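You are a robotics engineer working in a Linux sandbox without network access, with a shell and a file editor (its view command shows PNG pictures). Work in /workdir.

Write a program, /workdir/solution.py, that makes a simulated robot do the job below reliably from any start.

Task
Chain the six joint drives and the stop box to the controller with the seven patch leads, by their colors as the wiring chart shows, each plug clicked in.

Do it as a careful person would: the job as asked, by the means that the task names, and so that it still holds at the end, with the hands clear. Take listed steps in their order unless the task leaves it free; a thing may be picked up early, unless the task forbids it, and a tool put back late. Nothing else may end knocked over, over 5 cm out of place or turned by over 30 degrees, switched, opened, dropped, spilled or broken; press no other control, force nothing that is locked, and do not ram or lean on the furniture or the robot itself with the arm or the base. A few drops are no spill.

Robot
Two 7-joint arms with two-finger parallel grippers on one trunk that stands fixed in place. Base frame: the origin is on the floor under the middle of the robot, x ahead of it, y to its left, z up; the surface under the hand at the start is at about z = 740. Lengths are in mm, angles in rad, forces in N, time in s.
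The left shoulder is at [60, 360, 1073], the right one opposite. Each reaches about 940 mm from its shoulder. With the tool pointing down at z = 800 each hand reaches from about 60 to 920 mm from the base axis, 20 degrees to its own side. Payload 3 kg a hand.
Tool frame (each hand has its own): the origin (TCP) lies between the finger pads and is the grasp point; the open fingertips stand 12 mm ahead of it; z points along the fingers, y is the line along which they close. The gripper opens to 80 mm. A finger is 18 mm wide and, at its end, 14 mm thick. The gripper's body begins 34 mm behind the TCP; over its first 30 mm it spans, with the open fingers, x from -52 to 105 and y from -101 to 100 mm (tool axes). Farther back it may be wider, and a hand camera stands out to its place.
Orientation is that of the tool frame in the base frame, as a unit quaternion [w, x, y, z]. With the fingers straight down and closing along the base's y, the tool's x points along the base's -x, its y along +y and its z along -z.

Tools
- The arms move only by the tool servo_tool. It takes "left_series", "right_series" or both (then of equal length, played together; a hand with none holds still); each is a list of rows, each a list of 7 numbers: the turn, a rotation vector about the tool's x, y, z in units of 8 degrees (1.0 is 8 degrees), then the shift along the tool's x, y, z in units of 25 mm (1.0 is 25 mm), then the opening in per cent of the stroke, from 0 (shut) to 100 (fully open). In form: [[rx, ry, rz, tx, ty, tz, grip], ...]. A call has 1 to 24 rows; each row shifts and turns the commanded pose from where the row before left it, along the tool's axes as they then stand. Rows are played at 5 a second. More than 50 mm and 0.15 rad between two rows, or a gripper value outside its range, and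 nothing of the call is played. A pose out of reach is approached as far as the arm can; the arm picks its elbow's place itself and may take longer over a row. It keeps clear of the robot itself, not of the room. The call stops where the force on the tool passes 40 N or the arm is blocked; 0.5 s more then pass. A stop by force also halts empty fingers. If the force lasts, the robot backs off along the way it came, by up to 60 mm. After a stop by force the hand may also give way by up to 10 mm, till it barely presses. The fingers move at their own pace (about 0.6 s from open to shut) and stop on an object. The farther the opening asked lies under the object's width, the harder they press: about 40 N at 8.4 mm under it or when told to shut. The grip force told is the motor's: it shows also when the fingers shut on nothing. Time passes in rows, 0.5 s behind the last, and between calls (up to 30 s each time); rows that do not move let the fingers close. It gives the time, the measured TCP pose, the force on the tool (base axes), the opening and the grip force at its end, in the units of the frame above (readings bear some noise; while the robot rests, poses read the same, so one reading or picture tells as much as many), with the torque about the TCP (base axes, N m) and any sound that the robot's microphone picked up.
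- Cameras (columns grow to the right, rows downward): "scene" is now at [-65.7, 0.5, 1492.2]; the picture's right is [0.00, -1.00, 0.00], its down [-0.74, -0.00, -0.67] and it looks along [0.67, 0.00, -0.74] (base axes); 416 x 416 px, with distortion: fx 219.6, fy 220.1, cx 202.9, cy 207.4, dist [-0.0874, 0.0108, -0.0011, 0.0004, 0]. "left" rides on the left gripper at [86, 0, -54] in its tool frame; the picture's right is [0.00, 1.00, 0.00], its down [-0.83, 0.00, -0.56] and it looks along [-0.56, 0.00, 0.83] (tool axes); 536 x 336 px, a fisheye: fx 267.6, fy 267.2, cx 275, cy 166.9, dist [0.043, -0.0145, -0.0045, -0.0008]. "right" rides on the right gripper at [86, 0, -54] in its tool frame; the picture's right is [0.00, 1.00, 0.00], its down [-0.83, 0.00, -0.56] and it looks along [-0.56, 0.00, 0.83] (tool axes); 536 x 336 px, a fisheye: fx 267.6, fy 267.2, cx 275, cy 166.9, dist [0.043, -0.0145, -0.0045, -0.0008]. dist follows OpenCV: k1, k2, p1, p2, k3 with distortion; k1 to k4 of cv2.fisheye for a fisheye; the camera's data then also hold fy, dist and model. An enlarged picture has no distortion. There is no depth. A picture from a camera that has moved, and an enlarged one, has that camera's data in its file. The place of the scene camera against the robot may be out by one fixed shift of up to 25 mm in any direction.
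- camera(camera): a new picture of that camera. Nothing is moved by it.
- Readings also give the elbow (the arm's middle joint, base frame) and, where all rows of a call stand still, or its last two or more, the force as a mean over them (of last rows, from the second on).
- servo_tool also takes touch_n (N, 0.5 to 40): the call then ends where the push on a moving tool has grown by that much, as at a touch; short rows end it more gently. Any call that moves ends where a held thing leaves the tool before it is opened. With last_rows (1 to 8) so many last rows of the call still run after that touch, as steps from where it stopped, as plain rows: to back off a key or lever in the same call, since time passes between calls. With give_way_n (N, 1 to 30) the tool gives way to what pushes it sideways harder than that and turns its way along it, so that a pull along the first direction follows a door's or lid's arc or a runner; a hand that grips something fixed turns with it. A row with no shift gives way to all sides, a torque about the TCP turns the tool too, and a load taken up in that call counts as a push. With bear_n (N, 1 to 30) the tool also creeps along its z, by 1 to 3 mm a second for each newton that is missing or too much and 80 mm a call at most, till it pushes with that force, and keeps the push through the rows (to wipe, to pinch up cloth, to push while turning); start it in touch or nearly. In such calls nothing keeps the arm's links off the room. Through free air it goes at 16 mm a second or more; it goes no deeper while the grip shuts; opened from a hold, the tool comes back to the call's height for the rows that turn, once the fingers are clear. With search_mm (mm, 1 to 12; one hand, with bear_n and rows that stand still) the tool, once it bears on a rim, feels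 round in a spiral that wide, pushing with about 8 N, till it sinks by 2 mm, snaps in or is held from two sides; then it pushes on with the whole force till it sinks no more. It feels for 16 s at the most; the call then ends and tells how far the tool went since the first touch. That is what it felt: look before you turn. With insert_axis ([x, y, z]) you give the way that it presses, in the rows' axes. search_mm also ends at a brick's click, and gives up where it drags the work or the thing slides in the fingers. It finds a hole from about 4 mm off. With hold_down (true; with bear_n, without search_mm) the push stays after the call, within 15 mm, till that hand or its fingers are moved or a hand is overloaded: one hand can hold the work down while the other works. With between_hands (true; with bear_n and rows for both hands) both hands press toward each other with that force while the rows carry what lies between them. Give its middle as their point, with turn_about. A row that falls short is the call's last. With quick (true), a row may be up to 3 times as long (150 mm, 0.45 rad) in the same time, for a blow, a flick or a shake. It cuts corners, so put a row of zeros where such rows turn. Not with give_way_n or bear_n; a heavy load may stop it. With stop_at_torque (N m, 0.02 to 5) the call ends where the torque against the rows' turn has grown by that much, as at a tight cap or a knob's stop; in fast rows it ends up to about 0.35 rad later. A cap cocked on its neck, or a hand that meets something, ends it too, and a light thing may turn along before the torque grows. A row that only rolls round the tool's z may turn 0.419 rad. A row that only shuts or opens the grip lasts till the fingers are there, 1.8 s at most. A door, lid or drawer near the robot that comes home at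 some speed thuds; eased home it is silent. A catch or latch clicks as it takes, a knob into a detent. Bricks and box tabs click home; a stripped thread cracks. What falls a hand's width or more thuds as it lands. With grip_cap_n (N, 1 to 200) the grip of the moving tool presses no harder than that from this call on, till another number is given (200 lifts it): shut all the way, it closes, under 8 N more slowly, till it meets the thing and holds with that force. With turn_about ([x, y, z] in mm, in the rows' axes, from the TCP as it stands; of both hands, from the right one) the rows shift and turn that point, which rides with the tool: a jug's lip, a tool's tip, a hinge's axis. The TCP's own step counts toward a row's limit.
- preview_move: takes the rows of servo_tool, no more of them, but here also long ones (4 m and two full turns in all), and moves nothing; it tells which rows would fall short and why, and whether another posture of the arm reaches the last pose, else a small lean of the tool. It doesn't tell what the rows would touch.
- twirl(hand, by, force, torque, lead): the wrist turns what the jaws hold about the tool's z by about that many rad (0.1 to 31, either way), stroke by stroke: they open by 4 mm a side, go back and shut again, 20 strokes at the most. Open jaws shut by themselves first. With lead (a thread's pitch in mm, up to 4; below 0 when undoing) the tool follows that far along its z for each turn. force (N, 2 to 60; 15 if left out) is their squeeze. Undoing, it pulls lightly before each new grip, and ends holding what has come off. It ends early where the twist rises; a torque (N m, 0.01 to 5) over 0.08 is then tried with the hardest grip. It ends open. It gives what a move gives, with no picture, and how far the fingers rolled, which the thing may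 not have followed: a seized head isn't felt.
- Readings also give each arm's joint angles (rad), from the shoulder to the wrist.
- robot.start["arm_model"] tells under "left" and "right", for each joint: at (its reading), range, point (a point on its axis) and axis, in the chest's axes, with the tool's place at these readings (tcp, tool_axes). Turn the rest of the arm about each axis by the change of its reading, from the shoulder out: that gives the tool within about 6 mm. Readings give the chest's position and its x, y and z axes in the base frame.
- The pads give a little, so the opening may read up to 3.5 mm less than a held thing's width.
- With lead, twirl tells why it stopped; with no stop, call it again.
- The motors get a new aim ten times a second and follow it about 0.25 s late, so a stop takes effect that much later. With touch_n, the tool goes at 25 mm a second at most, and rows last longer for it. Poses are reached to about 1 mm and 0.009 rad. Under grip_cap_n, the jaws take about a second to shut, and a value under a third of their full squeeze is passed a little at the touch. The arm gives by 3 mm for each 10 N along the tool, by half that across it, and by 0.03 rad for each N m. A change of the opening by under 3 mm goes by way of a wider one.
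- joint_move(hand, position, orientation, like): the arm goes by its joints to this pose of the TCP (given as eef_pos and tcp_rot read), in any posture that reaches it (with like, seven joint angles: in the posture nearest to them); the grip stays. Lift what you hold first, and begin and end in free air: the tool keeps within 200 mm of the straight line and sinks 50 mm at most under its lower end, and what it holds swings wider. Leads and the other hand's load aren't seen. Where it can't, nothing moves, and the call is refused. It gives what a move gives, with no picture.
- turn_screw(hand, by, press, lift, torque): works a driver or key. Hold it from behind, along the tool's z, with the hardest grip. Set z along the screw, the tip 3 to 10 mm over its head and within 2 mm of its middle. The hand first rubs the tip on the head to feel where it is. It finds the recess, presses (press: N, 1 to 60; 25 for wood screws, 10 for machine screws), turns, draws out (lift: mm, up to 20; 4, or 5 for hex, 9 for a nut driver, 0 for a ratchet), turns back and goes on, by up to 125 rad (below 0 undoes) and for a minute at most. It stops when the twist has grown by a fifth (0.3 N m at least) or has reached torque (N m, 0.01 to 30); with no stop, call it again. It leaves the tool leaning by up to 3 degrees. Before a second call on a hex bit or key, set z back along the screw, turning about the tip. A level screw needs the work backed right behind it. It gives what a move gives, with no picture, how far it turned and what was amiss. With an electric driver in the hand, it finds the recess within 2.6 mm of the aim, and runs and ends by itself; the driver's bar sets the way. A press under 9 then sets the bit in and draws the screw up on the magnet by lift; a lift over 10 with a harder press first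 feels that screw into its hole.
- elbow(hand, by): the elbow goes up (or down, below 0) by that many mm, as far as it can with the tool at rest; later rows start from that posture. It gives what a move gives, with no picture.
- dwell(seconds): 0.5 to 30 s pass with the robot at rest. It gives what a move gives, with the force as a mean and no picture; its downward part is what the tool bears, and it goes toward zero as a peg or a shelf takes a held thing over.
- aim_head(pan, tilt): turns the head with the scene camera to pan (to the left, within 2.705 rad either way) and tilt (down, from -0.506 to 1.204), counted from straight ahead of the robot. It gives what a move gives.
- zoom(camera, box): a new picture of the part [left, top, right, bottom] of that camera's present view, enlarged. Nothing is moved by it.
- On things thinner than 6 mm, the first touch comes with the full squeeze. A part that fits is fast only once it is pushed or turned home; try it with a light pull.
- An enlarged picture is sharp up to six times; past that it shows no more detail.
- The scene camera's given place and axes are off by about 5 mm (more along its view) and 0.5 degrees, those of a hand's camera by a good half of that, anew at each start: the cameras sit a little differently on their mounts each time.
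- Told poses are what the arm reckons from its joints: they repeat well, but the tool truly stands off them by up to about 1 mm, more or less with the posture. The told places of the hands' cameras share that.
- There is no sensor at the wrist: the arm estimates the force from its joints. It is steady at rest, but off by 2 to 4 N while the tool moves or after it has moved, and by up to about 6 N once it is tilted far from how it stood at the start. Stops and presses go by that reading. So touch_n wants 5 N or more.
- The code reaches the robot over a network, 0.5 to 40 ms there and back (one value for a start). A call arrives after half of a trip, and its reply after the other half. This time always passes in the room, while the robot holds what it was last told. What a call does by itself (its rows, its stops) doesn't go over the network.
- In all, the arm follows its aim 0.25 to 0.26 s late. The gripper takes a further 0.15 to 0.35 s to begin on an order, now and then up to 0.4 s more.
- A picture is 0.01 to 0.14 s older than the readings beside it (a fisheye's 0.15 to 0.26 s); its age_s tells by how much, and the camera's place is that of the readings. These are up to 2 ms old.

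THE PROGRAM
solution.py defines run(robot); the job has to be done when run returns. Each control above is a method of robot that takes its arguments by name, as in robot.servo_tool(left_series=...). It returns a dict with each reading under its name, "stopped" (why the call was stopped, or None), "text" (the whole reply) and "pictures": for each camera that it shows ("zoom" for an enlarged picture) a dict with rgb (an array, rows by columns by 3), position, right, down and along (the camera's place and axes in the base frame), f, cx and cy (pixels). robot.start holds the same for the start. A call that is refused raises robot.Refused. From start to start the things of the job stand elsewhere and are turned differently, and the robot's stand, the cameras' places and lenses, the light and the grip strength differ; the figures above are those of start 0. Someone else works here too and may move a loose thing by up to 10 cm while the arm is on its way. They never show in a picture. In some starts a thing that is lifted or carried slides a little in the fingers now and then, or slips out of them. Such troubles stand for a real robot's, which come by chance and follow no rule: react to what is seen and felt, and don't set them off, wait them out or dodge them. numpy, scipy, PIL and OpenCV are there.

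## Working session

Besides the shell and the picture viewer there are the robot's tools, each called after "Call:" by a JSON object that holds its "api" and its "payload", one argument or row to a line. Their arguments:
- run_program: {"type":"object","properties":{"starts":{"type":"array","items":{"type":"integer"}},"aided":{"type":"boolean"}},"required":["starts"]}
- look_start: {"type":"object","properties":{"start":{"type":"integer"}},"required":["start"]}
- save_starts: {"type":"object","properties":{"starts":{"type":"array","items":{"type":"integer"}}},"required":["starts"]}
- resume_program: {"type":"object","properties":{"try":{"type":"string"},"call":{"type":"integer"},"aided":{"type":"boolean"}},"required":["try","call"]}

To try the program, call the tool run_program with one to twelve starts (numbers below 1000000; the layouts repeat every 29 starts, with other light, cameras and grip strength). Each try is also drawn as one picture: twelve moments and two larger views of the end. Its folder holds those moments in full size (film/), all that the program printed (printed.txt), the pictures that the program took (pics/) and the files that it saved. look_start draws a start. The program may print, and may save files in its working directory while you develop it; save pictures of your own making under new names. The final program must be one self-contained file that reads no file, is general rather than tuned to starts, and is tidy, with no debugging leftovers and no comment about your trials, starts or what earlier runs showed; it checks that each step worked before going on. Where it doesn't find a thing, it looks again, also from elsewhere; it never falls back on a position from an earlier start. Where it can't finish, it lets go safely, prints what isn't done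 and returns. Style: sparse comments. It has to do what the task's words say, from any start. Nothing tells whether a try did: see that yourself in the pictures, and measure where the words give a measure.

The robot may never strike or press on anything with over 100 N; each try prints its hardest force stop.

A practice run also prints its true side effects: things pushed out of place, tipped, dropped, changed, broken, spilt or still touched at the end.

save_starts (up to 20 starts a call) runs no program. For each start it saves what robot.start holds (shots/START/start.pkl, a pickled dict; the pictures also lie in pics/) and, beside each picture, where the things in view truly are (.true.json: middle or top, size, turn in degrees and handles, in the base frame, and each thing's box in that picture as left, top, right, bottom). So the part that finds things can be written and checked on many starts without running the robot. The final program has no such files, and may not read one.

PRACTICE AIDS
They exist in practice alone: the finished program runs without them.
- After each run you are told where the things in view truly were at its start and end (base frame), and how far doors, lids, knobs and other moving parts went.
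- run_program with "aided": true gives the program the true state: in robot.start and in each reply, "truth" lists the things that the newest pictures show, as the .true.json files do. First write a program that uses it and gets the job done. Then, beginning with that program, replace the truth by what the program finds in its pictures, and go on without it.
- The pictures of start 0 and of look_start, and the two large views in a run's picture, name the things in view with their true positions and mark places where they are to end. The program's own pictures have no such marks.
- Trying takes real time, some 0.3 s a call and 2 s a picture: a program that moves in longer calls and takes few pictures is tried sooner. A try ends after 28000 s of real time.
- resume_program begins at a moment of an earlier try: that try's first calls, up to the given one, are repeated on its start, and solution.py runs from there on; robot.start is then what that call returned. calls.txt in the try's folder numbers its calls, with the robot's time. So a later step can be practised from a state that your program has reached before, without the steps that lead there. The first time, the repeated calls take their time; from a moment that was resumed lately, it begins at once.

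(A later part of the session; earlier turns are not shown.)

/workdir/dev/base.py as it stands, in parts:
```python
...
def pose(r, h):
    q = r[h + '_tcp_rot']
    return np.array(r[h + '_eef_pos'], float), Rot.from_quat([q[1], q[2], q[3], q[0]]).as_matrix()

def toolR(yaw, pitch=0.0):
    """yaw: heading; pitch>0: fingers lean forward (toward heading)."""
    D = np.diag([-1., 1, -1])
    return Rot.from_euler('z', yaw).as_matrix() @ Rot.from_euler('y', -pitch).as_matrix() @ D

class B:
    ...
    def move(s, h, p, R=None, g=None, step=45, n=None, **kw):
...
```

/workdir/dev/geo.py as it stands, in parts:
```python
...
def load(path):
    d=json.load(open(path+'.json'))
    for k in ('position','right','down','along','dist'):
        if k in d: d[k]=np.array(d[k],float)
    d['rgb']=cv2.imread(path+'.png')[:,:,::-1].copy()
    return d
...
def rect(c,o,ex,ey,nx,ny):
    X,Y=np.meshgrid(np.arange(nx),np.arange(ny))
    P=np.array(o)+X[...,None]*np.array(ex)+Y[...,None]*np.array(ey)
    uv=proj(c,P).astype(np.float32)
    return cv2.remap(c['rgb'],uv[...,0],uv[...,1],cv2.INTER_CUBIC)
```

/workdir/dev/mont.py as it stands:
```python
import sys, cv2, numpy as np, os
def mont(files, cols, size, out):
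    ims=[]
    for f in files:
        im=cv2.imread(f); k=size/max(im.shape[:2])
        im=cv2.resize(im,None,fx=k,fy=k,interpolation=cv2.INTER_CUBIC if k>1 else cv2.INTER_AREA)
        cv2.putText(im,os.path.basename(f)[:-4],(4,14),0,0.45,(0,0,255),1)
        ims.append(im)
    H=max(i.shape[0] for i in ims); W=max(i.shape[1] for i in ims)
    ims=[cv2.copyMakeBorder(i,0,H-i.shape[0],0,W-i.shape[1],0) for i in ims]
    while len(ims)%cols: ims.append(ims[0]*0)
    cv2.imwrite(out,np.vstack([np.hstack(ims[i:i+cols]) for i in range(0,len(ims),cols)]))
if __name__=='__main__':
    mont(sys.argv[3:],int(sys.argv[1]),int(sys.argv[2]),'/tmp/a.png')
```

View /tmp/a.png

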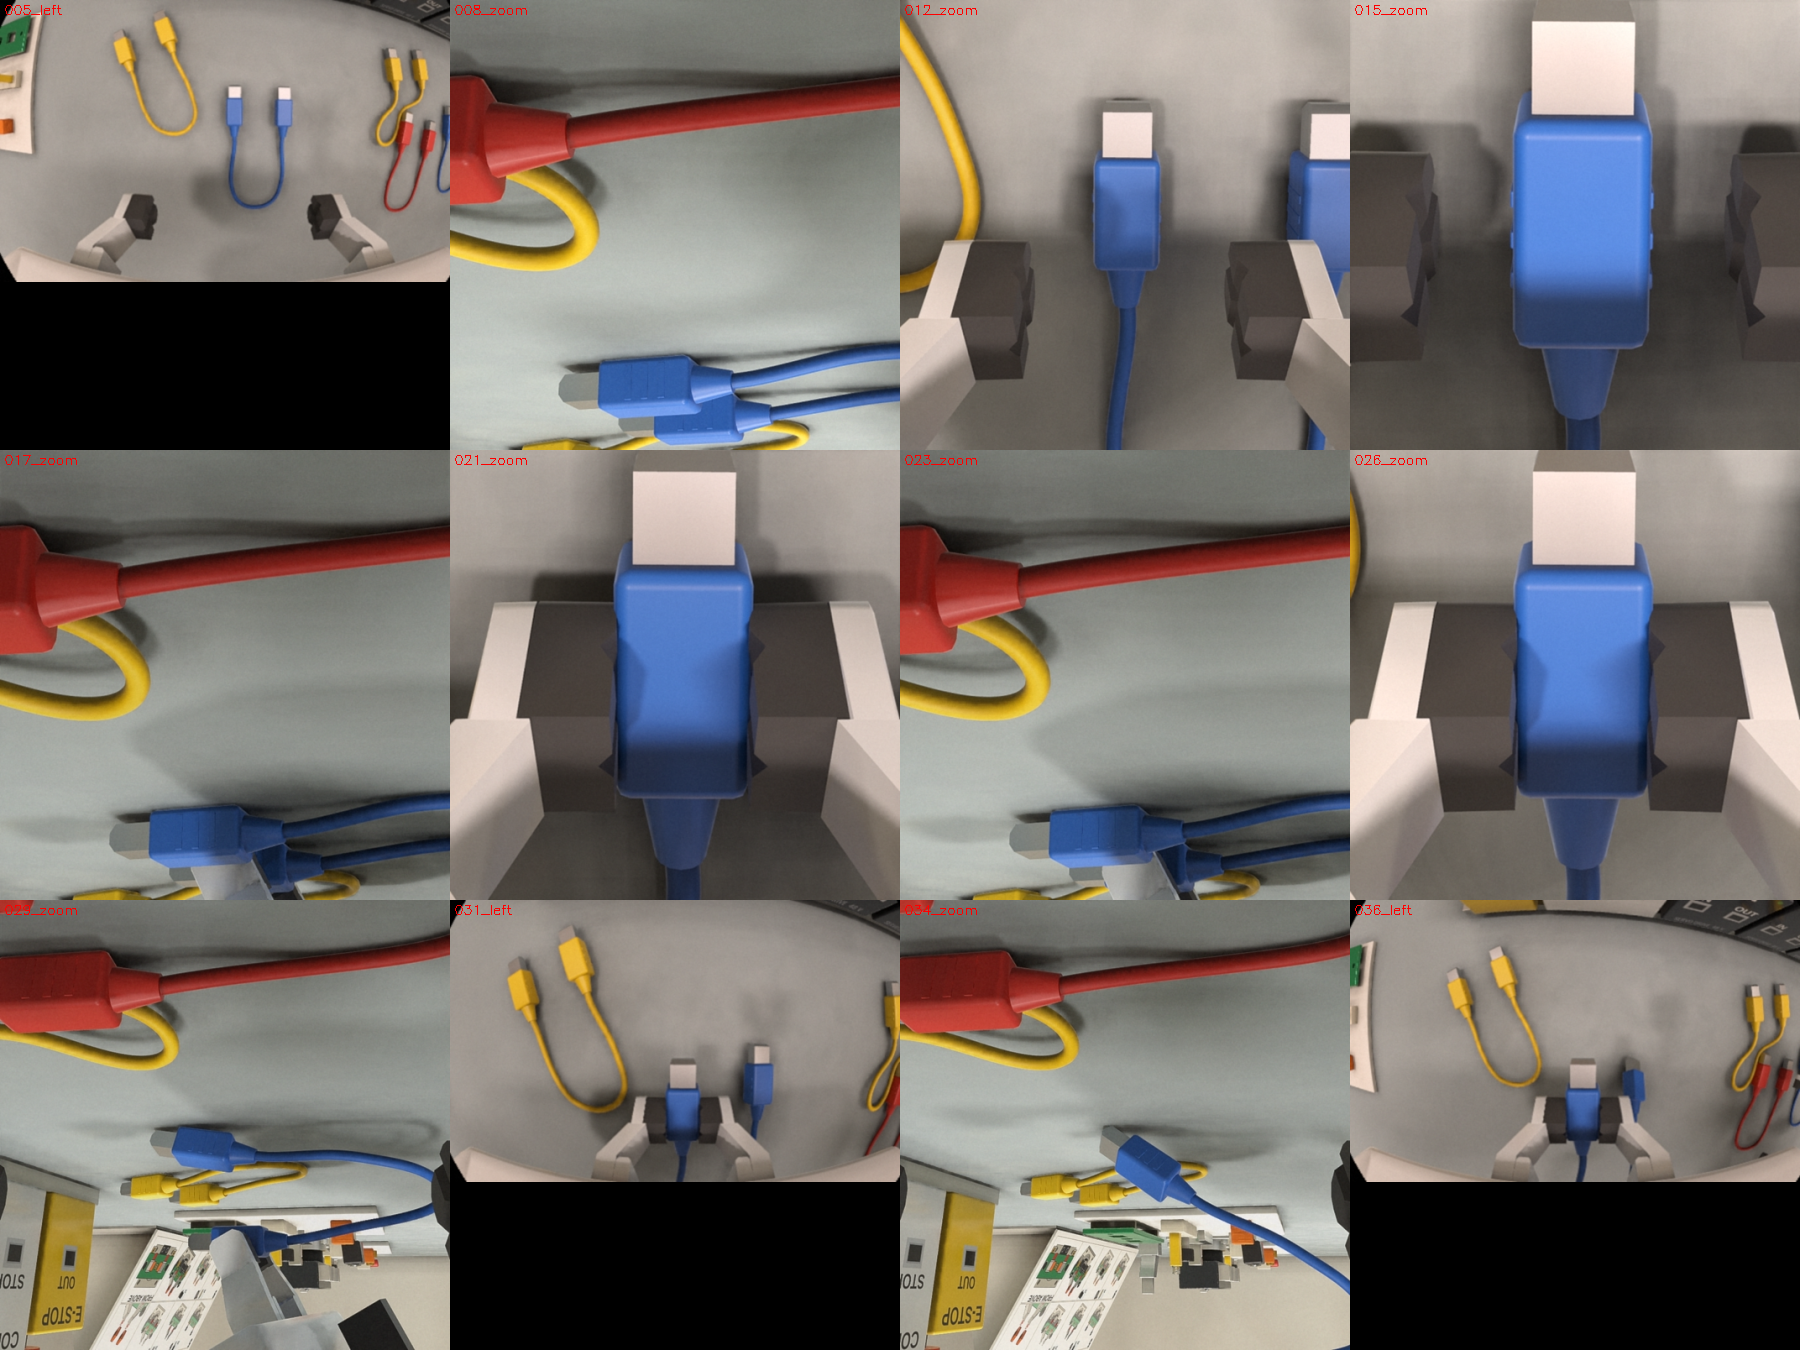

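```bash
cd /workdir; cat dev/base.py > solution.py; cat >> solution.py <<'E'

FL = np.diag([-1., -1, 1])
def run(robot):
    b = B(robot)
    def Z(h, box=None):
        robot.dwell(seconds=0.5)
        if box: return robot.zoom(camera=h, box=box)
        return robot.camera(camera=h)
    th = np.radians(30)
    b.move('left', [600, 300, 950], toolR(np.radians(-90)))
    b.move('left', [600, 282, 880], toolR(np.radians(3), th) @ FL)
    ax = np.array([np.cos(np.radians(3)), np.sin(np.radians(3)), 0])
    c = np.array([652, 282, 747.])
    g = c - 4 * ax + [0, 0, 9.5]
    b.move('left', g + [0, 0, 40], g=45)
    b.move('left', g, step=15)
    b.move('left', g, g=0, n=4)
    b.move('left', g + [0, 0, 70], step=15)
    Z('left', [205, 170, 345, 310])
    b.move('right', [720, 20, 850], toolR(np.radians(80), 0.55))
    R = toolR(0, th) @ FL
    b.move('left', [720, 250.5, 788.3 + 9], R, step=20)
    Z('left'); Z('right')
    b.move('left', [793 - 30 - 6, 250.5, 788.3 + 9], R, step=15)
    Z('left'); Z('right', [175, 100, 375, 300])
    r = robot.servo_tool(left_series=[[0, 0, 0, 0, 0, 0, 0]] * 10, bear_n=20, search_mm=5, insert_axis=[float(v) for v in R.T @ [1, 0, 0]])
    print(r['text']); print([t for t in r.get('truth', []) if 'blue' in t['name']])
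    b.cmd['left'] = pose(r, 'left')
    Z('right', [175, 100, 375, 300])
    b.move('left', b.cmd['left'][0], g=35, n=4)
    b.move('left', b.cmd['left'][0] + [-20, 0, 50], step=15)
    Z('right', [175, 100, 375, 300])
    b.move('left', [690, 230, 860])
    r = Z('left', [175, 0, 375, 200])
    print([t for t in r.get('truth', []) if 'blue' in t['name']])
    robot.zoom(camera='scene', box=[110, 140, 190, 220])
E
```

```text
(no output)
```

Call:
{"api": "run_program", "payload": {
  "starts": [0],
  "aided": true
}}

```text
start 0: the program ran to its end; ended at 36 s after 30 calls; force stops 0; side effects: none; picture: runs/006_start0/film.png
truly, at the start (base frame, mm): red patch lead middle [573.0, 53.0, 743.0]; red plug middle [644.0, 70.0, 747.0], turned -97.0 degrees; red plug middle [638.0, 20.0, 747.0], turned -97.0 degrees; blue patch lead middle [584.0, 254.0, 743.0]; blue plug middle [652.0, 282.0, 747.0], turned -87.0 degrees; blue plug middle [655.0, 232.0, 747.0], turned -87.0 degrees; blue patch lead middle [596.0, -54.0, 743.0]; blue plug middle [664.0, -26.0, 747.0], turned -87.0 degrees; blue plug middle [666.0, -76.0, 747.0], turned -87.0 degrees; blue patch lead middle [650.0, -264.0, 743.0]; blue plug middle [724.0, -267.0, 747.0], turned -112.0 degrees; blue plug middle [705.0, -313.0, 747.0], turned -112.0 degrees; yellow patch lead middle [660.0, 354.0, 743.0]; yellow plug middle [714.0, 405.0, 747.0], turned -66.0 degrees; yellow plug middle [734.0, 359.0, 747.0], turned -66.0 degrees; yellow patch lead middle [663.0, 84.0, 745.0]
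truly, at the end (base frame, mm): red patch lead middle [573.0, 53.0, 743.0]; red plug middle [644.0, 70.0, 747.0], turned -97.0 degrees; red plug middle [638.0, 20.0, 747.0], turned -97.0 degrees; blue patch lead middle [704.0, 227.0, 779.0]; blue plug middle [780.0, 249.0, 792.0], turned -90.0 degrees; blue plug middle [764.0, 188.0, 752.0], turned -104.0 degrees; blue patch lead middle [596.0, -54.0, 743.0]; blue plug middle [664.0, -26.0, 747.0], turned -87.0 degrees; blue plug middle [666.0, -76.0, 747.0], turned -87.0 degrees; blue patch lead middle [650.0, -264.0, 743.0]; yellow patch lead middle [660.0, 354.0, 743.0]; yellow plug middle [714.0, 405.0, 747.0], turned -66.0 degrees; yellow plug middle [734.0, 359.0, 747.0], turned -66.0 degrees; yellow patch lead middle [663.0, 84.0, 745.0]; yellow plug middle [719.0, 94.0, 747.0], turned -79.0 degrees; yellow plug middle [729.0, 45.0, 747.0], turned -79.0 degrees
[[674.0, 212.0, 775.0], [741.0, 192.0, 759.0], [756.0, 249.0, 793.0], [679.0, 249.0, 786.0]], 'top_z': 793.0}, {'name': 'blue plug', 'centre': [780.0, 249.0, 792.0], 'size': [16.0, 14.0, 52.0], 'yaw': -90.0, 'tilt': 89, 'foot_top_z': [785.0, 800.0]}, {'name': 'blue plug', 'centre': [764.0, 188.0, 752.0], 'size': [16.0, 14.0, 52.0], 'yaw': -104.0, 'tilt': 73, 'foot_top_z': [736.0, 767.0]}, {'name': 'blue patch lead', 'centre': [596.0, -54.0, 743.0], 'corners': [[564.0, -38.0, 742.0], [566.0, -72.0, 742.0], [642.0, -77.0, 747.0], [640.0, -27.0, 747.0]], 'top_z': 747.0}, {'name': 'blue plug', 'centre': [664.0, -26.0, 747.0], 'size': [16.0, 14.0, 52.0], 'yaw': -87.0, 'tilt': 90, 'foot_top_z': [740.0, 754.0]}, {'name': 'blue plug', 'centre': [666.0, -76.0, 747.0], 'size': [16.0, 14.0, 52.0], 'yaw': -87.0, 'tilt': 90, 'foot_top_z': [740.0, 754.0]}, {'name': 'blue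 patch lead', 'centre': [650.0, -264.0, 743.0], 'corners': [[616.0, -269.0, 742.0], [683.0, -304.0, 747.0], [702.0, -258.0, 747.0], [628.0, -237.0, 742.0]], 'top_z': 747.0}]
left to [776.1 249.4 800.7] err [ 0.3  0.  -0.1] [0. 0. 0.] F [-0.3, 0.5, 0.0] w 28.1 stop None pics [] t 31.7
left to [756.1 249.4 850.7] err [ 0.4 -0.3 -0.8] [0. 0. 0.] F [0.0, 1.3, -1.0] w 28.1 stop None pics [] t 33.0
left to [690. 230. 860.] err [ 0.8  0.6 -0.4] [-0.     0.004 -0.   ] F [0.2, 1.0, 0.4] w 28.1 stop None pics [] t 34.9
[{'name': 'blue patch lead', 'centre': [704.0, 227.0, 779.0], 'corners': [[674.0, 212.0, 775.0], [741.0, 192.0, 759.0], [756.0, 249.0, 793.0], [679.0, 249.0, 786.0]], 'top_z': 793.0}, {'name': 'blue plug', 'centre': [780.0, 249.0, 792.0], 'size': [16.0, 14.0, 52.0], 'yaw': -90.0, 'tilt': 89, 'foot_top_z': [785.0, 800.0]}, {'name': 'blue plug', 'centre': [764.0, 188.0, 752.0], 'size': [16.0, 14.0, 52.0], 'yaw': -104.0, 'tilt': 73, 'foot_top_z': [736.0, 767.0]}, {'name': 'blue patch lead', 'centre': [596.0, -54.0, 743.0], 'corners': [[564.0, -38.0, 742.0], [566.0, -72.0, 742.0], [642.0, -77.0, 747.0], [640.0, -27.0, 747.0]], 'top_z': 747.0}, {'name': 'blue plug', 'centre': [664.0, -26.0, 747.0], 'size': [16.0, 14.0, 52.0], 'yaw': -87.0, 'tilt': 90, 'foot_top_z': [740.0, 754.0]}, {'name': 'blue plug', 'centre': [666.0, -76.0, 747.0], 'size': [16.0, 14.0, 52.0], 'yaw': -87.0, 'tilt': 90, 'foot_top_z': [740.0, 754.0]}, {'name': 'blue patch lead', 'centre': [650.0, -264.0, 743.0], 'corners': [[616.0, -269.0, 742.0], [683.0, -304.0, 747.0], [702.0, -258.0, 747.0], [628.0, -237.0, 742.0]], 'top_z': 747.0}]
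```

```bash
cd /workdir; grep -v "^\[{" runs/006_start0/printed.txt | cut -c1-400 | grep -v -E "^(right_|chest|head)" | sed -n 7,24p; ls runs/006_start0/pics/*.png | tail -n +4 | xargs python3 dev/mont.py 3 536
```

```text
right to [720.  20. 850.] err [ 0.5 -1.2 -0.6] [-0.003  0.003  0.001] F [2.0, -1.8, -2.5] w 80.1 stop None pics [] t 15.1
left to [720.  250.5 797.3] err [ 0.1  0.  -0.1] [0.002 0.005 0.001] F [-1.1, 1.5, -0.1] w 15.1 stop None pics [] t 16.6
left to [757.  250.5 797.3] err [ 0.2 -0.6 -0.8] [0.002 0.005 0.001] F [-0.1, 0.7, -0.1] w 15.1 stop None pics [] t 19.8
clock: 29.0
left_eef_pos: [776.1, 249.4, 800.7]
left_tcp_rot: [-0.003, 0.968, 0.001, 0.25]
left_ft_force: [-3.2, 1.6, -0.2]
left_mean force: [-7.64, 1.32, 0.45]
left_wrist_torque: [-0.13, -0.16, 0.03]
left_width: 15.1
left_gripper_force: 39.8
left_joint angles: [-0.091, 0.834, 0.192, 1.712, -1.026, 0.176, -2.157]
left_elbow: [348.9, 369.7, 1224.8]
left joints allow a turn about the tool's z of: [1.571, -5.76]
the left tool went since the first touch: [12.8, -0.9, 5.1]
heard: snap
stopped in row 10 (left hand): it sank and bears again, or is held from two sides; the commanded pose is now the measured one
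left to [776.1 249.4 800.7] err [ 0.3  0.  -0.1] [0. 0. 0.] F [-0.3, 0.5, 0.0] w 28.1 stop None pics [] t 31.7
```

View /tmp/a.png

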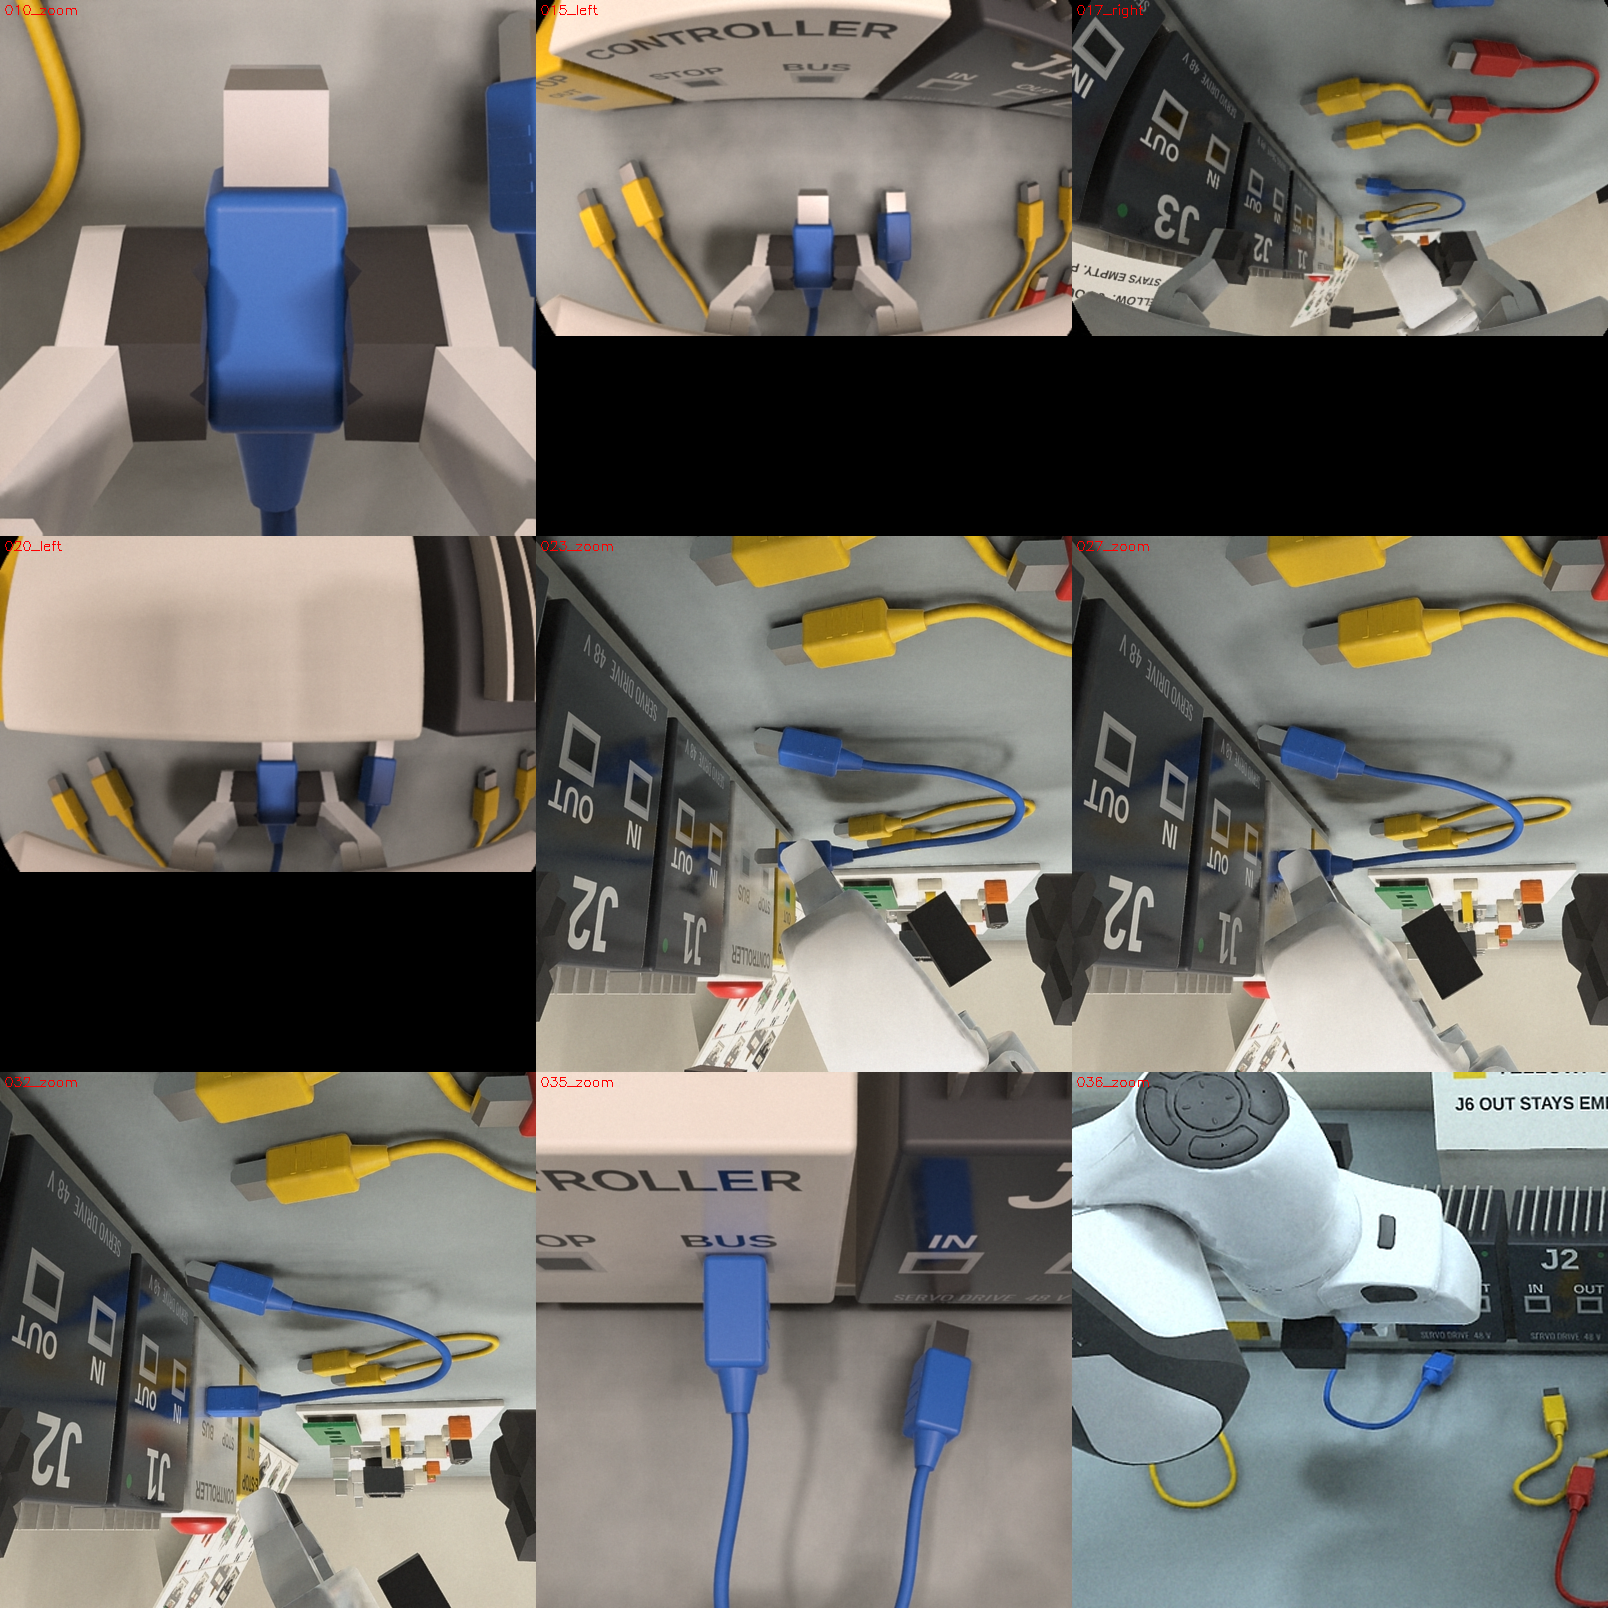

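```bash
cd /workdir
cat dev/base.py > solution.py; cat >> solution.py <<'E'

FL = np.diag([-1., -1, 1])
def run(robot):
    b = B(robot)
    def Z(h, box=None):
        robot.dwell(seconds=0.5)
        if box: return robot.zoom(camera=h, box=box)
        return robot.camera(camera=h)
    b.move('left', [600, 250, 850], toolR(0))
    R = toolR(np.pi / 2, np.radians(56))
    b.move('right', [560, -50, 950], toolR(np.pi / 2, 0.5))
    b.move('right', [570, 0, 925], R)
    Z('right', [215, 107, 335, 227])
    b.move('right', [510, 0, 925], R)
    Z('right', [215, 107, 335, 227])
    b.move('right', [570, 0, 925], R)
    b.move('left', [570, 200, 870], toolR(np.pi / 2), g=20)
    Z('right', [175, 80, 375, 280]);Z('right', [235, 107, 315, 187])
    b.move('left', [570, 200, 870], toolR(-np.pi / 2), g=20)
    Z('right', [175, 80, 375, 280])
    b.move('left', [570, 350, 970], toolR(0), g=20)
    b.move('right', [790, 100, 900], toolR(np.pi / 2, np.radians(50)))
    Z('right', [175, 40, 375, 240])
E
```

```text
(no output)
```

Call:
{"api": "run_program", "payload": {
  "starts": [0],
  "aided": true
}}

```text
start 0: the program ran to its end; ended at 27 s after 21 calls; force stops 0; side effects: none; picture: runs/007_start0/film.png
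truly, at the start (base frame, mm): red patch lead middle [573.0, 53.0, 743.0]; red plug middle [644.0, 70.0, 747.0], turned -97.0 degrees; red plug middle [638.0, 20.0, 747.0], turned -97.0 degrees; blue patch lead middle [584.0, 254.0, 743.0]; blue plug middle [652.0, 282.0, 747.0], turned -87.0 degrees; blue plug middle [655.0, 232.0, 747.0], turned -87.0 degrees; blue patch lead middle [596.0, -54.0, 743.0]; blue plug middle [664.0, -26.0, 747.0], turned -87.0 degrees; blue plug middle [666.0, -76.0, 747.0], turned -87.0 degrees; blue patch lead middle [650.0, -264.0, 743.0]; blue plug middle [724.0, -267.0, 747.0], turned -112.0 degrees; blue plug middle [705.0, -313.0, 747.0], turned -112.0 degrees; yellow patch lead middle [660.0, 354.0, 743.0]; yellow plug middle [714.0, 405.0, 747.0], turned -66.0 degrees; yellow plug middle [734.0, 359.0, 747.0], turned -66.0 degrees; yellow patch lead middle [663.0, 84.0, 745.0]
truly, at the end (base frame, mm): red patch lead middle [573.0, 53.0, 743.0]; red plug middle [644.0, 70.0, 747.0], turned -97.0 degrees; red plug middle [638.0, 20.0, 747.0], turned -97.0 degrees; blue patch lead middle [584.0, 254.0, 743.0]; blue plug middle [652.0, 282.0, 747.0], turned -87.0 degrees; blue plug middle [655.0, 232.0, 747.0], turned -87.0 degrees; blue patch lead middle [596.0, -54.0, 743.0]; blue plug middle [664.0, -26.0, 747.0], turned -87.0 degrees; blue plug middle [666.0, -76.0, 747.0], turned -87.0 degrees; blue patch lead middle [650.0, -264.0, 743.0]; blue plug middle [724.0, -267.0, 747.0], turned -112.0 degrees; blue plug middle [705.0, -313.0, 747.0], turned -112.0 degrees; yellow patch lead middle [660.0, 354.0, 743.0]; yellow plug middle [714.0, 405.0, 747.0], turned -66.0 degrees; yellow plug middle [734.0, 359.0, 747.0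], turned -66.0 degrees; yellow patch lead middle [663.0, 84.0, 745.0]
left to [600. 250. 850.] err [-0.4 -0.7 -0.7] [-0.002  0.002  0.   ] F [-1.3, 0.6, 0.0] w 80.1 stop None pics [] t 1.9
right to [560. -50. 950.] err [ 0.  -0.5 -0.4] [-0.001  0.001  0.002] F [1.4, -2.1, -0.8] w 80.1 stop None pics [] t 4.8
right to [570.   0. 925.] err [ 0.5 -0.6  0.2] [-0.001  0.005 -0.004] F [1.7, 1.2, -1.1] w 80.1 stop None pics [] t 6.3
right to [510.   0. 925.] err [ 0.1 -0.7 -0.9] [0.004 0.003 0.002] F [1.9, -0.2, -2.7] w 80.1 stop None pics [] t 8.2
right to [570.   0. 925.] err [ 0.1 -0.6  0.3] [-0.003  0.005  0.003] F [2.5, -0.5, -1.4] w 80.1 stop None pics [] t 10.2
left to [570. 200. 870.] err [ 0.2 -0.6 -0.4] [ 0.003 -0.    -0.006] F [0.4, 0.3, -0.2] w 15.6 stop None pics [] t 13.1
left to [570. 200. 870.] err [ 0.4 -0.3  0.4] [-0.001  0.004  0.003] F [1.2, 0.1, -1.2] w 15.6 stop None pics [] t 20.2
left to [570. 350. 970.] err [-0.1 -0.3 -0.4] [ 0.    -0.004  0.   ] F [0.2, -0.7, -1.6] w 15.6 stop None pics [] t 24.1
right to [790. 100. 900.] err [ 0.1 -0.6 -0.5] [-0.001  0.001  0.001] F [1.6, 0.4, -3.1] w 80.1 stop None pics [] t 26.1
```

```bash
cd /workdir; cat > /tmp/t.py <<'E'
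import sys,glob; sys.path.insert(0,'dev')
from geo import *
fs=sorted(glob.glob('runs/007_start0/pics/*zoom.png')); C=[load(f[:-4]) for f in fs]
def grid(c,o,k=4,X=(130,-80),Z=(110,-25)):
    im=rect(c,[o[0]-X[0],o[1],o[2]+Z[0]],[1/k,0,0],[0,0,-1/k],(X[0]-X[1])*k,(Z[0]-Z[1])*k)[:,:,::-1].copy()
    ov=im.copy()
    for x in range(X[0],X[1],-10):
        cv2.line(ov,((X[0]-x)*k,0),((X[0]-x)*k,9999),(0,0,255)); 
        if x%20==0: cv2.putText(im,str(x),((X[0]-x)*k-8,12),0,0.4,(0,0,255))
    for z in range(Z[0],Z[1],-10):
        cv2.line(ov,(0,(Z[0]-z)*k),(9999,(Z[0]-z)*k),(0,0,255)); cv2.putText(im,str(z),(0,(Z[0]-z)*k+4),0,0.4,(0,0,255))
    return cv2.addWeighted(im,.75,ov,.25,0)
a=grid(C[0],[600,250,850]); b=grid(C[1],[600,240,850])
c=grid(C[2],[570,200,870],X=(110,-100)); d=grid(C[4],[570,160,870],X=(110,-100))
cv2.imwrite('/tmp/a.png',np.vstack([np.hstack([a,b]),np.hstack([c,d])]))
for c in C: print(c['position'],c['along'])
E
python3 /tmp/t.py
```

```text
[569.6 -94.5 884.6] [-0.0025  1.     -0.001 ]
[508.9 -94.6 883.8] [2.6e-03 1.0e+00 6.0e-04]
[569.  -94.4 884.6] [2.3e-03 1.0e+00 8.0e-04]
[569.  -94.5 884.6] [2.4e-03 1.0e+00 7.0e-04]
[569.  -94.5 884.6] [2.3e-03 1.0e+00 7.0e-04]
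[789.1   1.6 868.7] [ 0.0018  0.9951 -0.0997]
```

View /tmp/a.png

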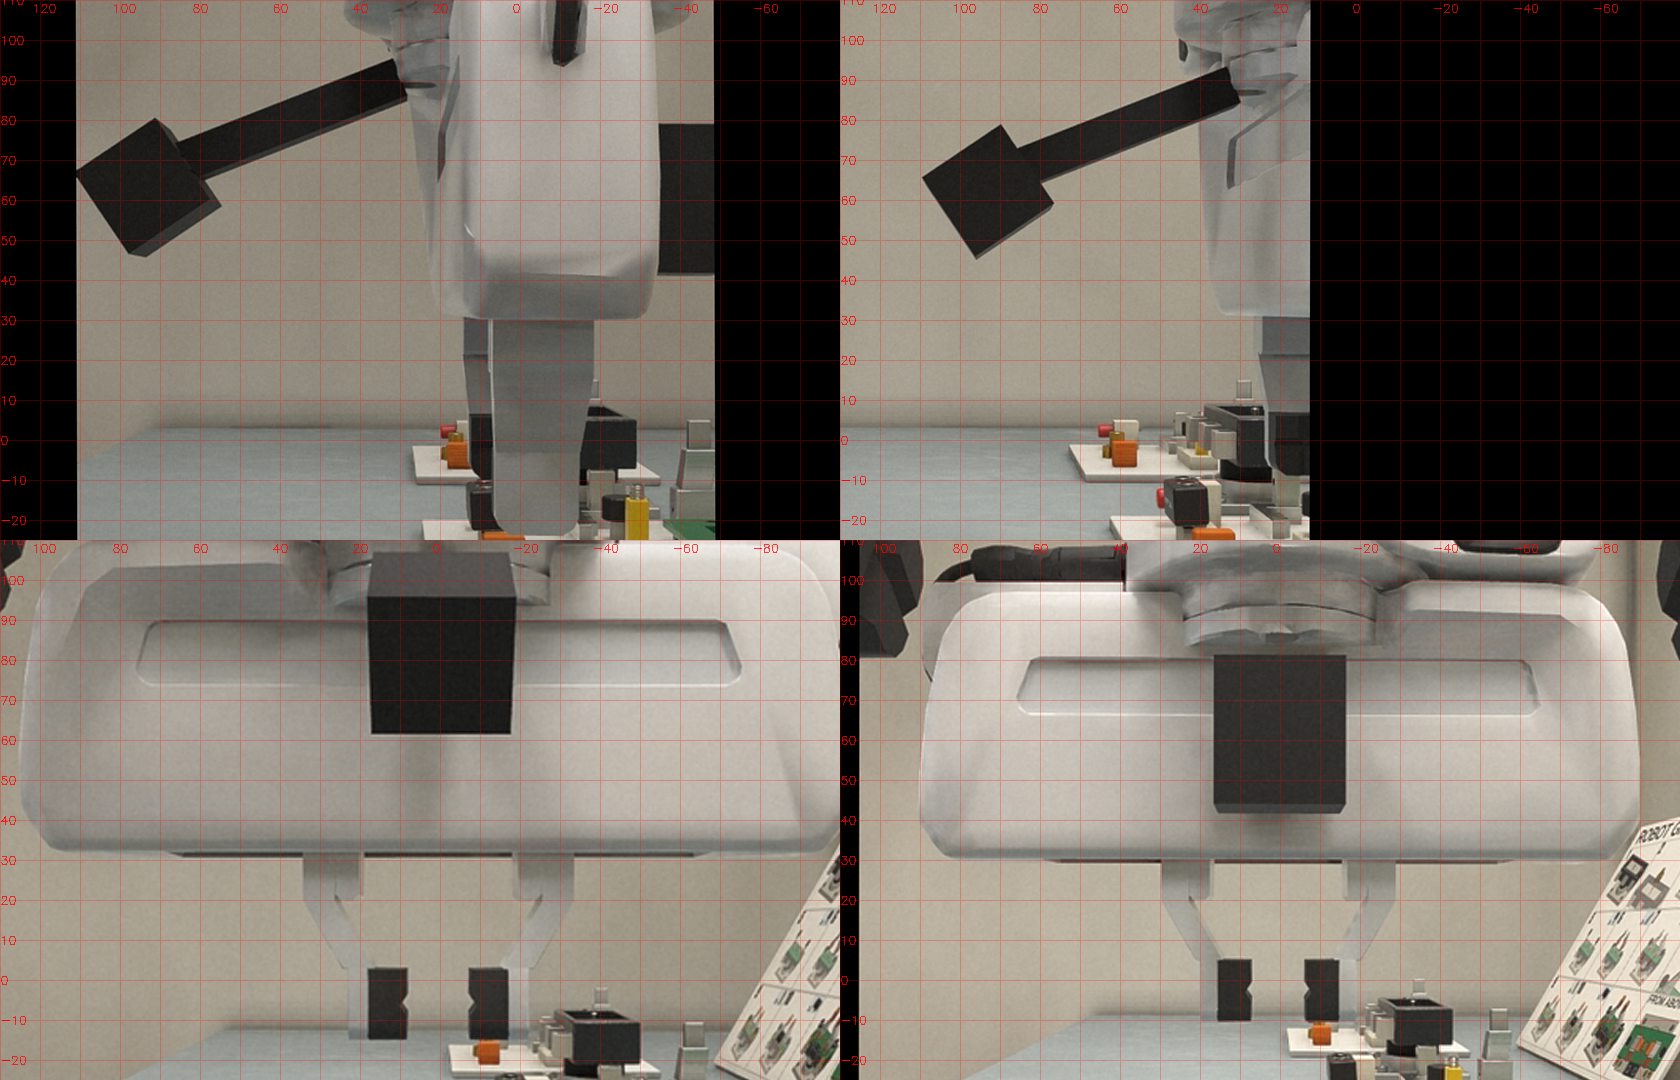

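```bash
cd /workdir; cat > /tmp/t.py <<'E'
import sys,glob; sys.path.insert(0,'dev')
from geo import *
fs=sorted(glob.glob('runs/007_start0/pics/*zoom.png')); C=[load(f[:-4]) for f in fs]
a=cv2.resize(C[-1]['rgb'][::-1,::-1,::-1],(700,700),interpolation=cv2.INTER_CUBIC)
c=load('runs/005_start0/pics/012_zoom')
out=[a]
ax=np.array([np.cos(np.radians(3)),np.sin(np.radians(3)),0]); lt=np.array([-ax[1],ax[0],0])
for z in (754,751.2):
    k=10
    im=rect(c,np.array([652,282,z])+35*ax+15*lt,-lt/k,-ax/k,30*k,70*k)[:,:,::-1].copy()
    for i in range(0,70,2):
        cv2.line(im,(0,i*k),(10,i*k),(0,0,255)); cv2.putText(im,str(35-i),(12,i*k+4),0,0.35,(0,0,255))
    for i in range(0,30,2):
        cv2.line(im,(i*k,0),(i*k,10),(0,0,255))
    out.append(im)
c=load('runs/005_start0/pics/008_zoom')
k=7
im=rect(c,np.array([655,232,747])-8*lt-40*ax+[0,0,20],ax/k,np.array([0,0,-1/k]),80*k,40*k)[:,:,::-1].copy()
out.append(cv2.copyMakeBorder(im,0,700-im.shape[0],0,0,0))
cv2.imwrite('/tmp/a.png',np.hstack(out))
E
python3 /tmp/t.py
```

```text
(no output)
```

View /tmp/a.png

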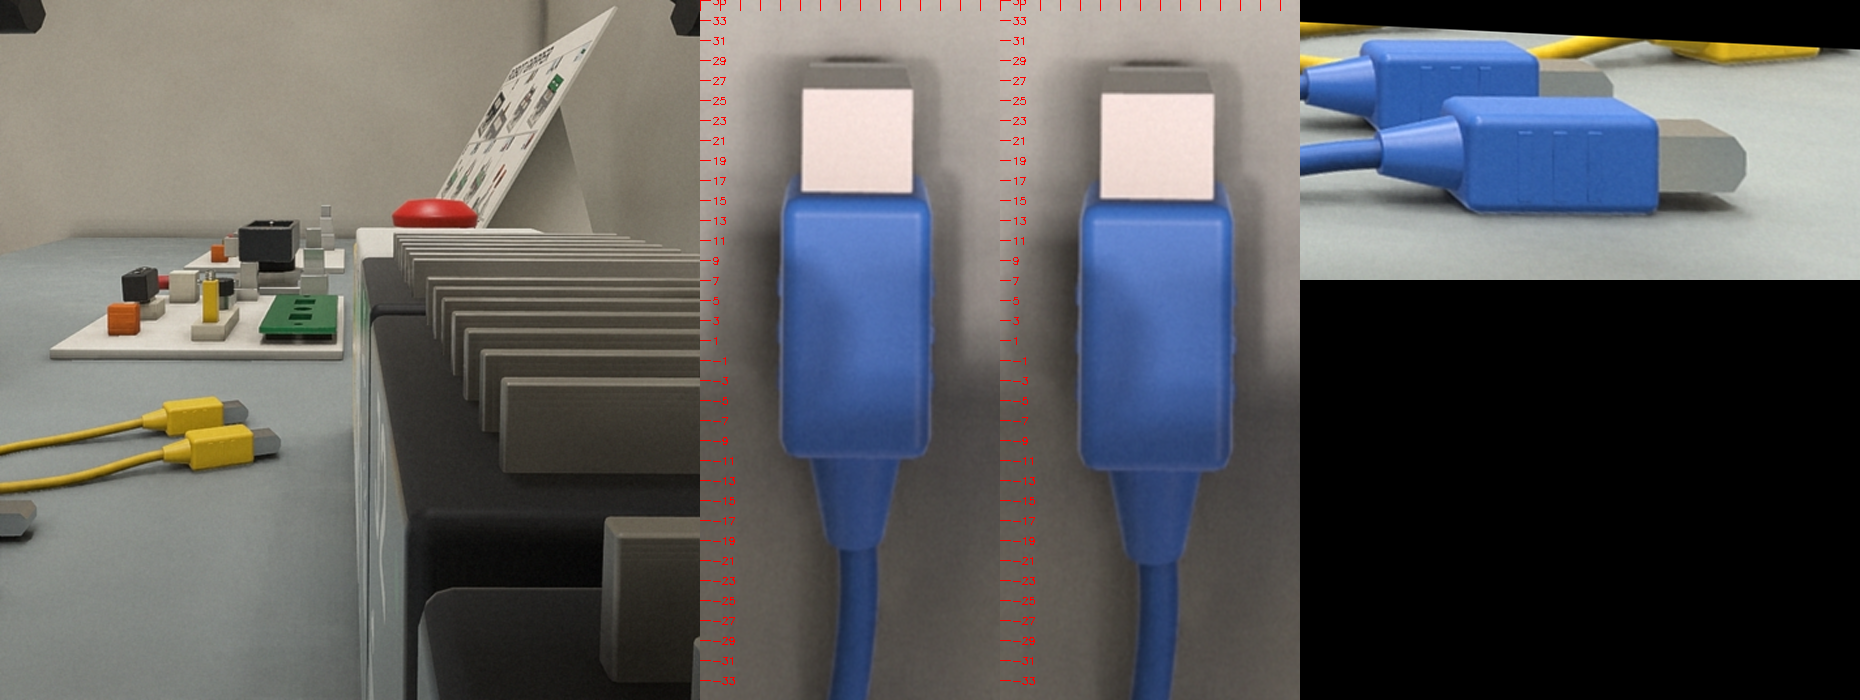

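```bash
cd /workdir; tail -8 runs/006_start0/calls.txt
cat dev/base.py > solution.py; cat >> solution.py <<'E'

FL = np.diag([-1., -1, 1])
def run(robot):
    b = B(robot); b.g['left'] = 35
    def Z(h, box=None):
        robot.dwell(seconds=0.5)
        r = robot.zoom(camera=h, box=box) if box else robot.camera(camera=h)
        print('   ', [(t['centre'], t['yaw'], t['tilt']) for t in r.get('truth', []) if t['name'] == 'blue plug' and t['centre'][0] > 735])
        return r
    th = np.radians(40)
    R = toolR(np.radians(-4), th) @ FL
    b.move('right', [720, -40, 850], toolR(np.radians(80), 0.55))
    g = np.array([753, 191, 758.])
    b.move('left', g + [-10, 0, 50], R, g=45)
    Z('left', [175, 110, 375, 310])
    b.move('left', g + [0, 0, 25], R, step=10)
    Z('left', [175, 110, 375, 310])
    Z('right', [205, 110, 345, 250])
    b.move('left', g + [0, 0, 10], R, step=5)
    Z('left', [175, 110, 375, 310])
    b.move('left', g, R, step=5)
    Z('left', [175, 110, 375, 310])
    Z('right', [205, 110, 345, 250])
    b.move('left', g, g=0, n=4)
    Z('left', [175, 110, 375, 310])
    b.move('left', g + [-10, 0, 10], step=5)
    b.move('left', g + [-20, 5, 42], step=10)
    Z('left', [175, 110, 375, 310])
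    Z('right', [205, 130, 345, 270])
E
```

```text
23 31.7 s servo_tool
24 33.0 s servo_tool
25 34.0 s dwell
26 34.0 s zoom
27 34.9 s servo_tool
28 35.9 s dwell
29 35.9 s zoom
30 36.0 s zoom
```

Call:
{"api": "resume_program", "payload": {
  "try": "006_start0",
  "call": 27,
  "aided": true
}}

```text
start 0: the program ran to its end; ended at 54 s after 26 calls; force stops 0; side effects: patch blue b is still touched; picture: runs/008_start0/film.png
truly, at the start (base frame, mm): red patch lead middle [573.0, 53.0, 743.0]; red plug middle [644.0, 70.0, 747.0], turned -97.0 degrees; red plug middle [638.0, 20.0, 747.0], turned -97.0 degrees; blue patch lead middle [584.0, 254.0, 743.0]; blue plug middle [652.0, 282.0, 747.0], turned -87.0 degrees; blue plug middle [655.0, 232.0, 747.0], turned -87.0 degrees; blue patch lead middle [596.0, -54.0, 743.0]; blue plug middle [664.0, -26.0, 747.0], turned -87.0 degrees; blue plug middle [666.0, -76.0, 747.0], turned -87.0 degrees; blue patch lead middle [650.0, -264.0, 743.0]; blue plug middle [724.0, -267.0, 747.0], turned -112.0 degrees; blue plug middle [705.0, -313.0, 747.0], turned -112.0 degrees; yellow patch lead middle [660.0, 354.0, 743.0]; yellow plug middle [714.0, 405.0, 747.0], turned -66.0 degrees; yellow plug middle [734.0, 359.0, 747.0], turned -66.0 degrees; yellow patch lead middle [663.0, 84.0, 745.0]
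truly, at the end (base frame, mm): red patch lead middle [573.0, 53.0, 743.0]; red plug middle [644.0, 70.0, 747.0], turned -97.0 degrees; red plug middle [638.0, 20.0, 747.0], turned -97.0 degrees; blue patch lead middle [698.0, 231.0, 785.0]; blue plug middle [780.0, 249.0, 791.0], turned -90.0 degrees; blue plug middle [752.0, 194.0, 790.0], turned -93.0 degrees; blue patch lead middle [596.0, -54.0, 743.0]; blue plug middle [664.0, -26.0, 747.0], turned -87.0 degrees; blue plug middle [666.0, -76.0, 747.0], turned -87.0 degrees; blue patch lead middle [650.0, -264.0, 743.0]; blue plug middle [724.0, -267.0, 747.0], turned -112.0 degrees; blue plug middle [705.0, -313.0, 747.0], turned -112.0 degrees; yellow patch lead middle [660.0, 354.0, 743.0]; yellow plug middle [714.0, 405.0, 747.0], turned -66.0 degrees; yellow plug middle [734.0, 359.0, 747.0], turned -66.0 degrees; yellow patch lead middle [663.0, 84.0, 745.0]
right to [720. -40. 850.] err [0.  0.3 0.1] [-0.001  0.001  0.002] F [1.4, -0.9, -2.3] w 80.1 stop None pics [] t 36.6
left to [743. 191. 808.] err [ 0.  -1.2 -0.3] [0.002 0.    0.001] F [-0.7, 0.7, -1.6] w 36.1 stop None pics [] t 37.6
    [([780.0, 249.0, 792.0], -90.0, 89), ([764.0, 188.0, 752.0], -104.0, 73)]
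left to [753. 191. 783.] err [-0.5 -1.   0.1] [ 0.003 -0.002  0.004] F [-0.2, 1.2, 0.5] w 36.1 stop None pics [] t 39.8
    [([780.0, 249.0, 792.0], -90.0, 89), ([764.0, 188.0, 752.0], -104.0, 73)]
    [([780.0, 249.0, 792.0], -90.0, 89), ([764.0, 188.0, 752.0], -104.0, 73)]
left to [753. 191. 768.] err [-0.3 -0.5  0.7] [ 0.003 -0.002  0.004] F [1.3, 0.0, 0.2] w 36.1 stop None pics [] t 42.9
    [([780.0, 249.0, 792.0], -90.0, 90), ([767.0, 186.0, 750.0], -106.0, 81)]
left to [753. 191. 758.] err [-0.6 -0.2  0.8] [ 0.003 -0.002  0.004] F [0.9, 0.3, 0.7] w 36.1 stop None pics [] t 44.8
    [([780.0, 249.0, 791.0], -90.0, 92), ([768.0, 185.0, 748.0], -104.0, 90)]
    [([780.0, 249.0, 791.0], -90.0, 92), ([768.0, 185.0, 748.0], -104.0, 90)]
left to [753. 191. 758.] err [-0.9 -0.4 -0.1] [ 0.005 -0.002  0.002] F [0.9, -0.2, 0.6] w 15.1 stop None pics [] t 48.7
    [([780.0, 249.0, 791.0], -90.0, 92), ([772.0, 189.0, 748.0], -93.0, 90)]
left to [743. 191. 768.] err [-0.6 -0.5 -0.3] [ 0.003 -0.002  0.004] F [2.4, -0.7, -1.1] w 15.1 stop None pics [] t 50.9
left to [733. 196. 800.] err [-0.6  0.1  0.1] [ 0.003 -0.002  0.004] F [0.1, 0.5, -1.4] w 15.1 stop None pics [] t 52.2
    [([780.0, 249.0, 791.0], -90.0, 92), ([752.0, 194.0, 790.0], -93.0, 89)]
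    [([780.0, 249.0, 791.0], -90.0, 92), ([752.0, 194.0, 790.0], -93.0, 89)]
```

```bash
cd /workdir; ls runs/008_start0/pics/*zoom.png | tail -n 9 | xargs python3 dev/mont.py 3 480
```

```text
(no output)
```

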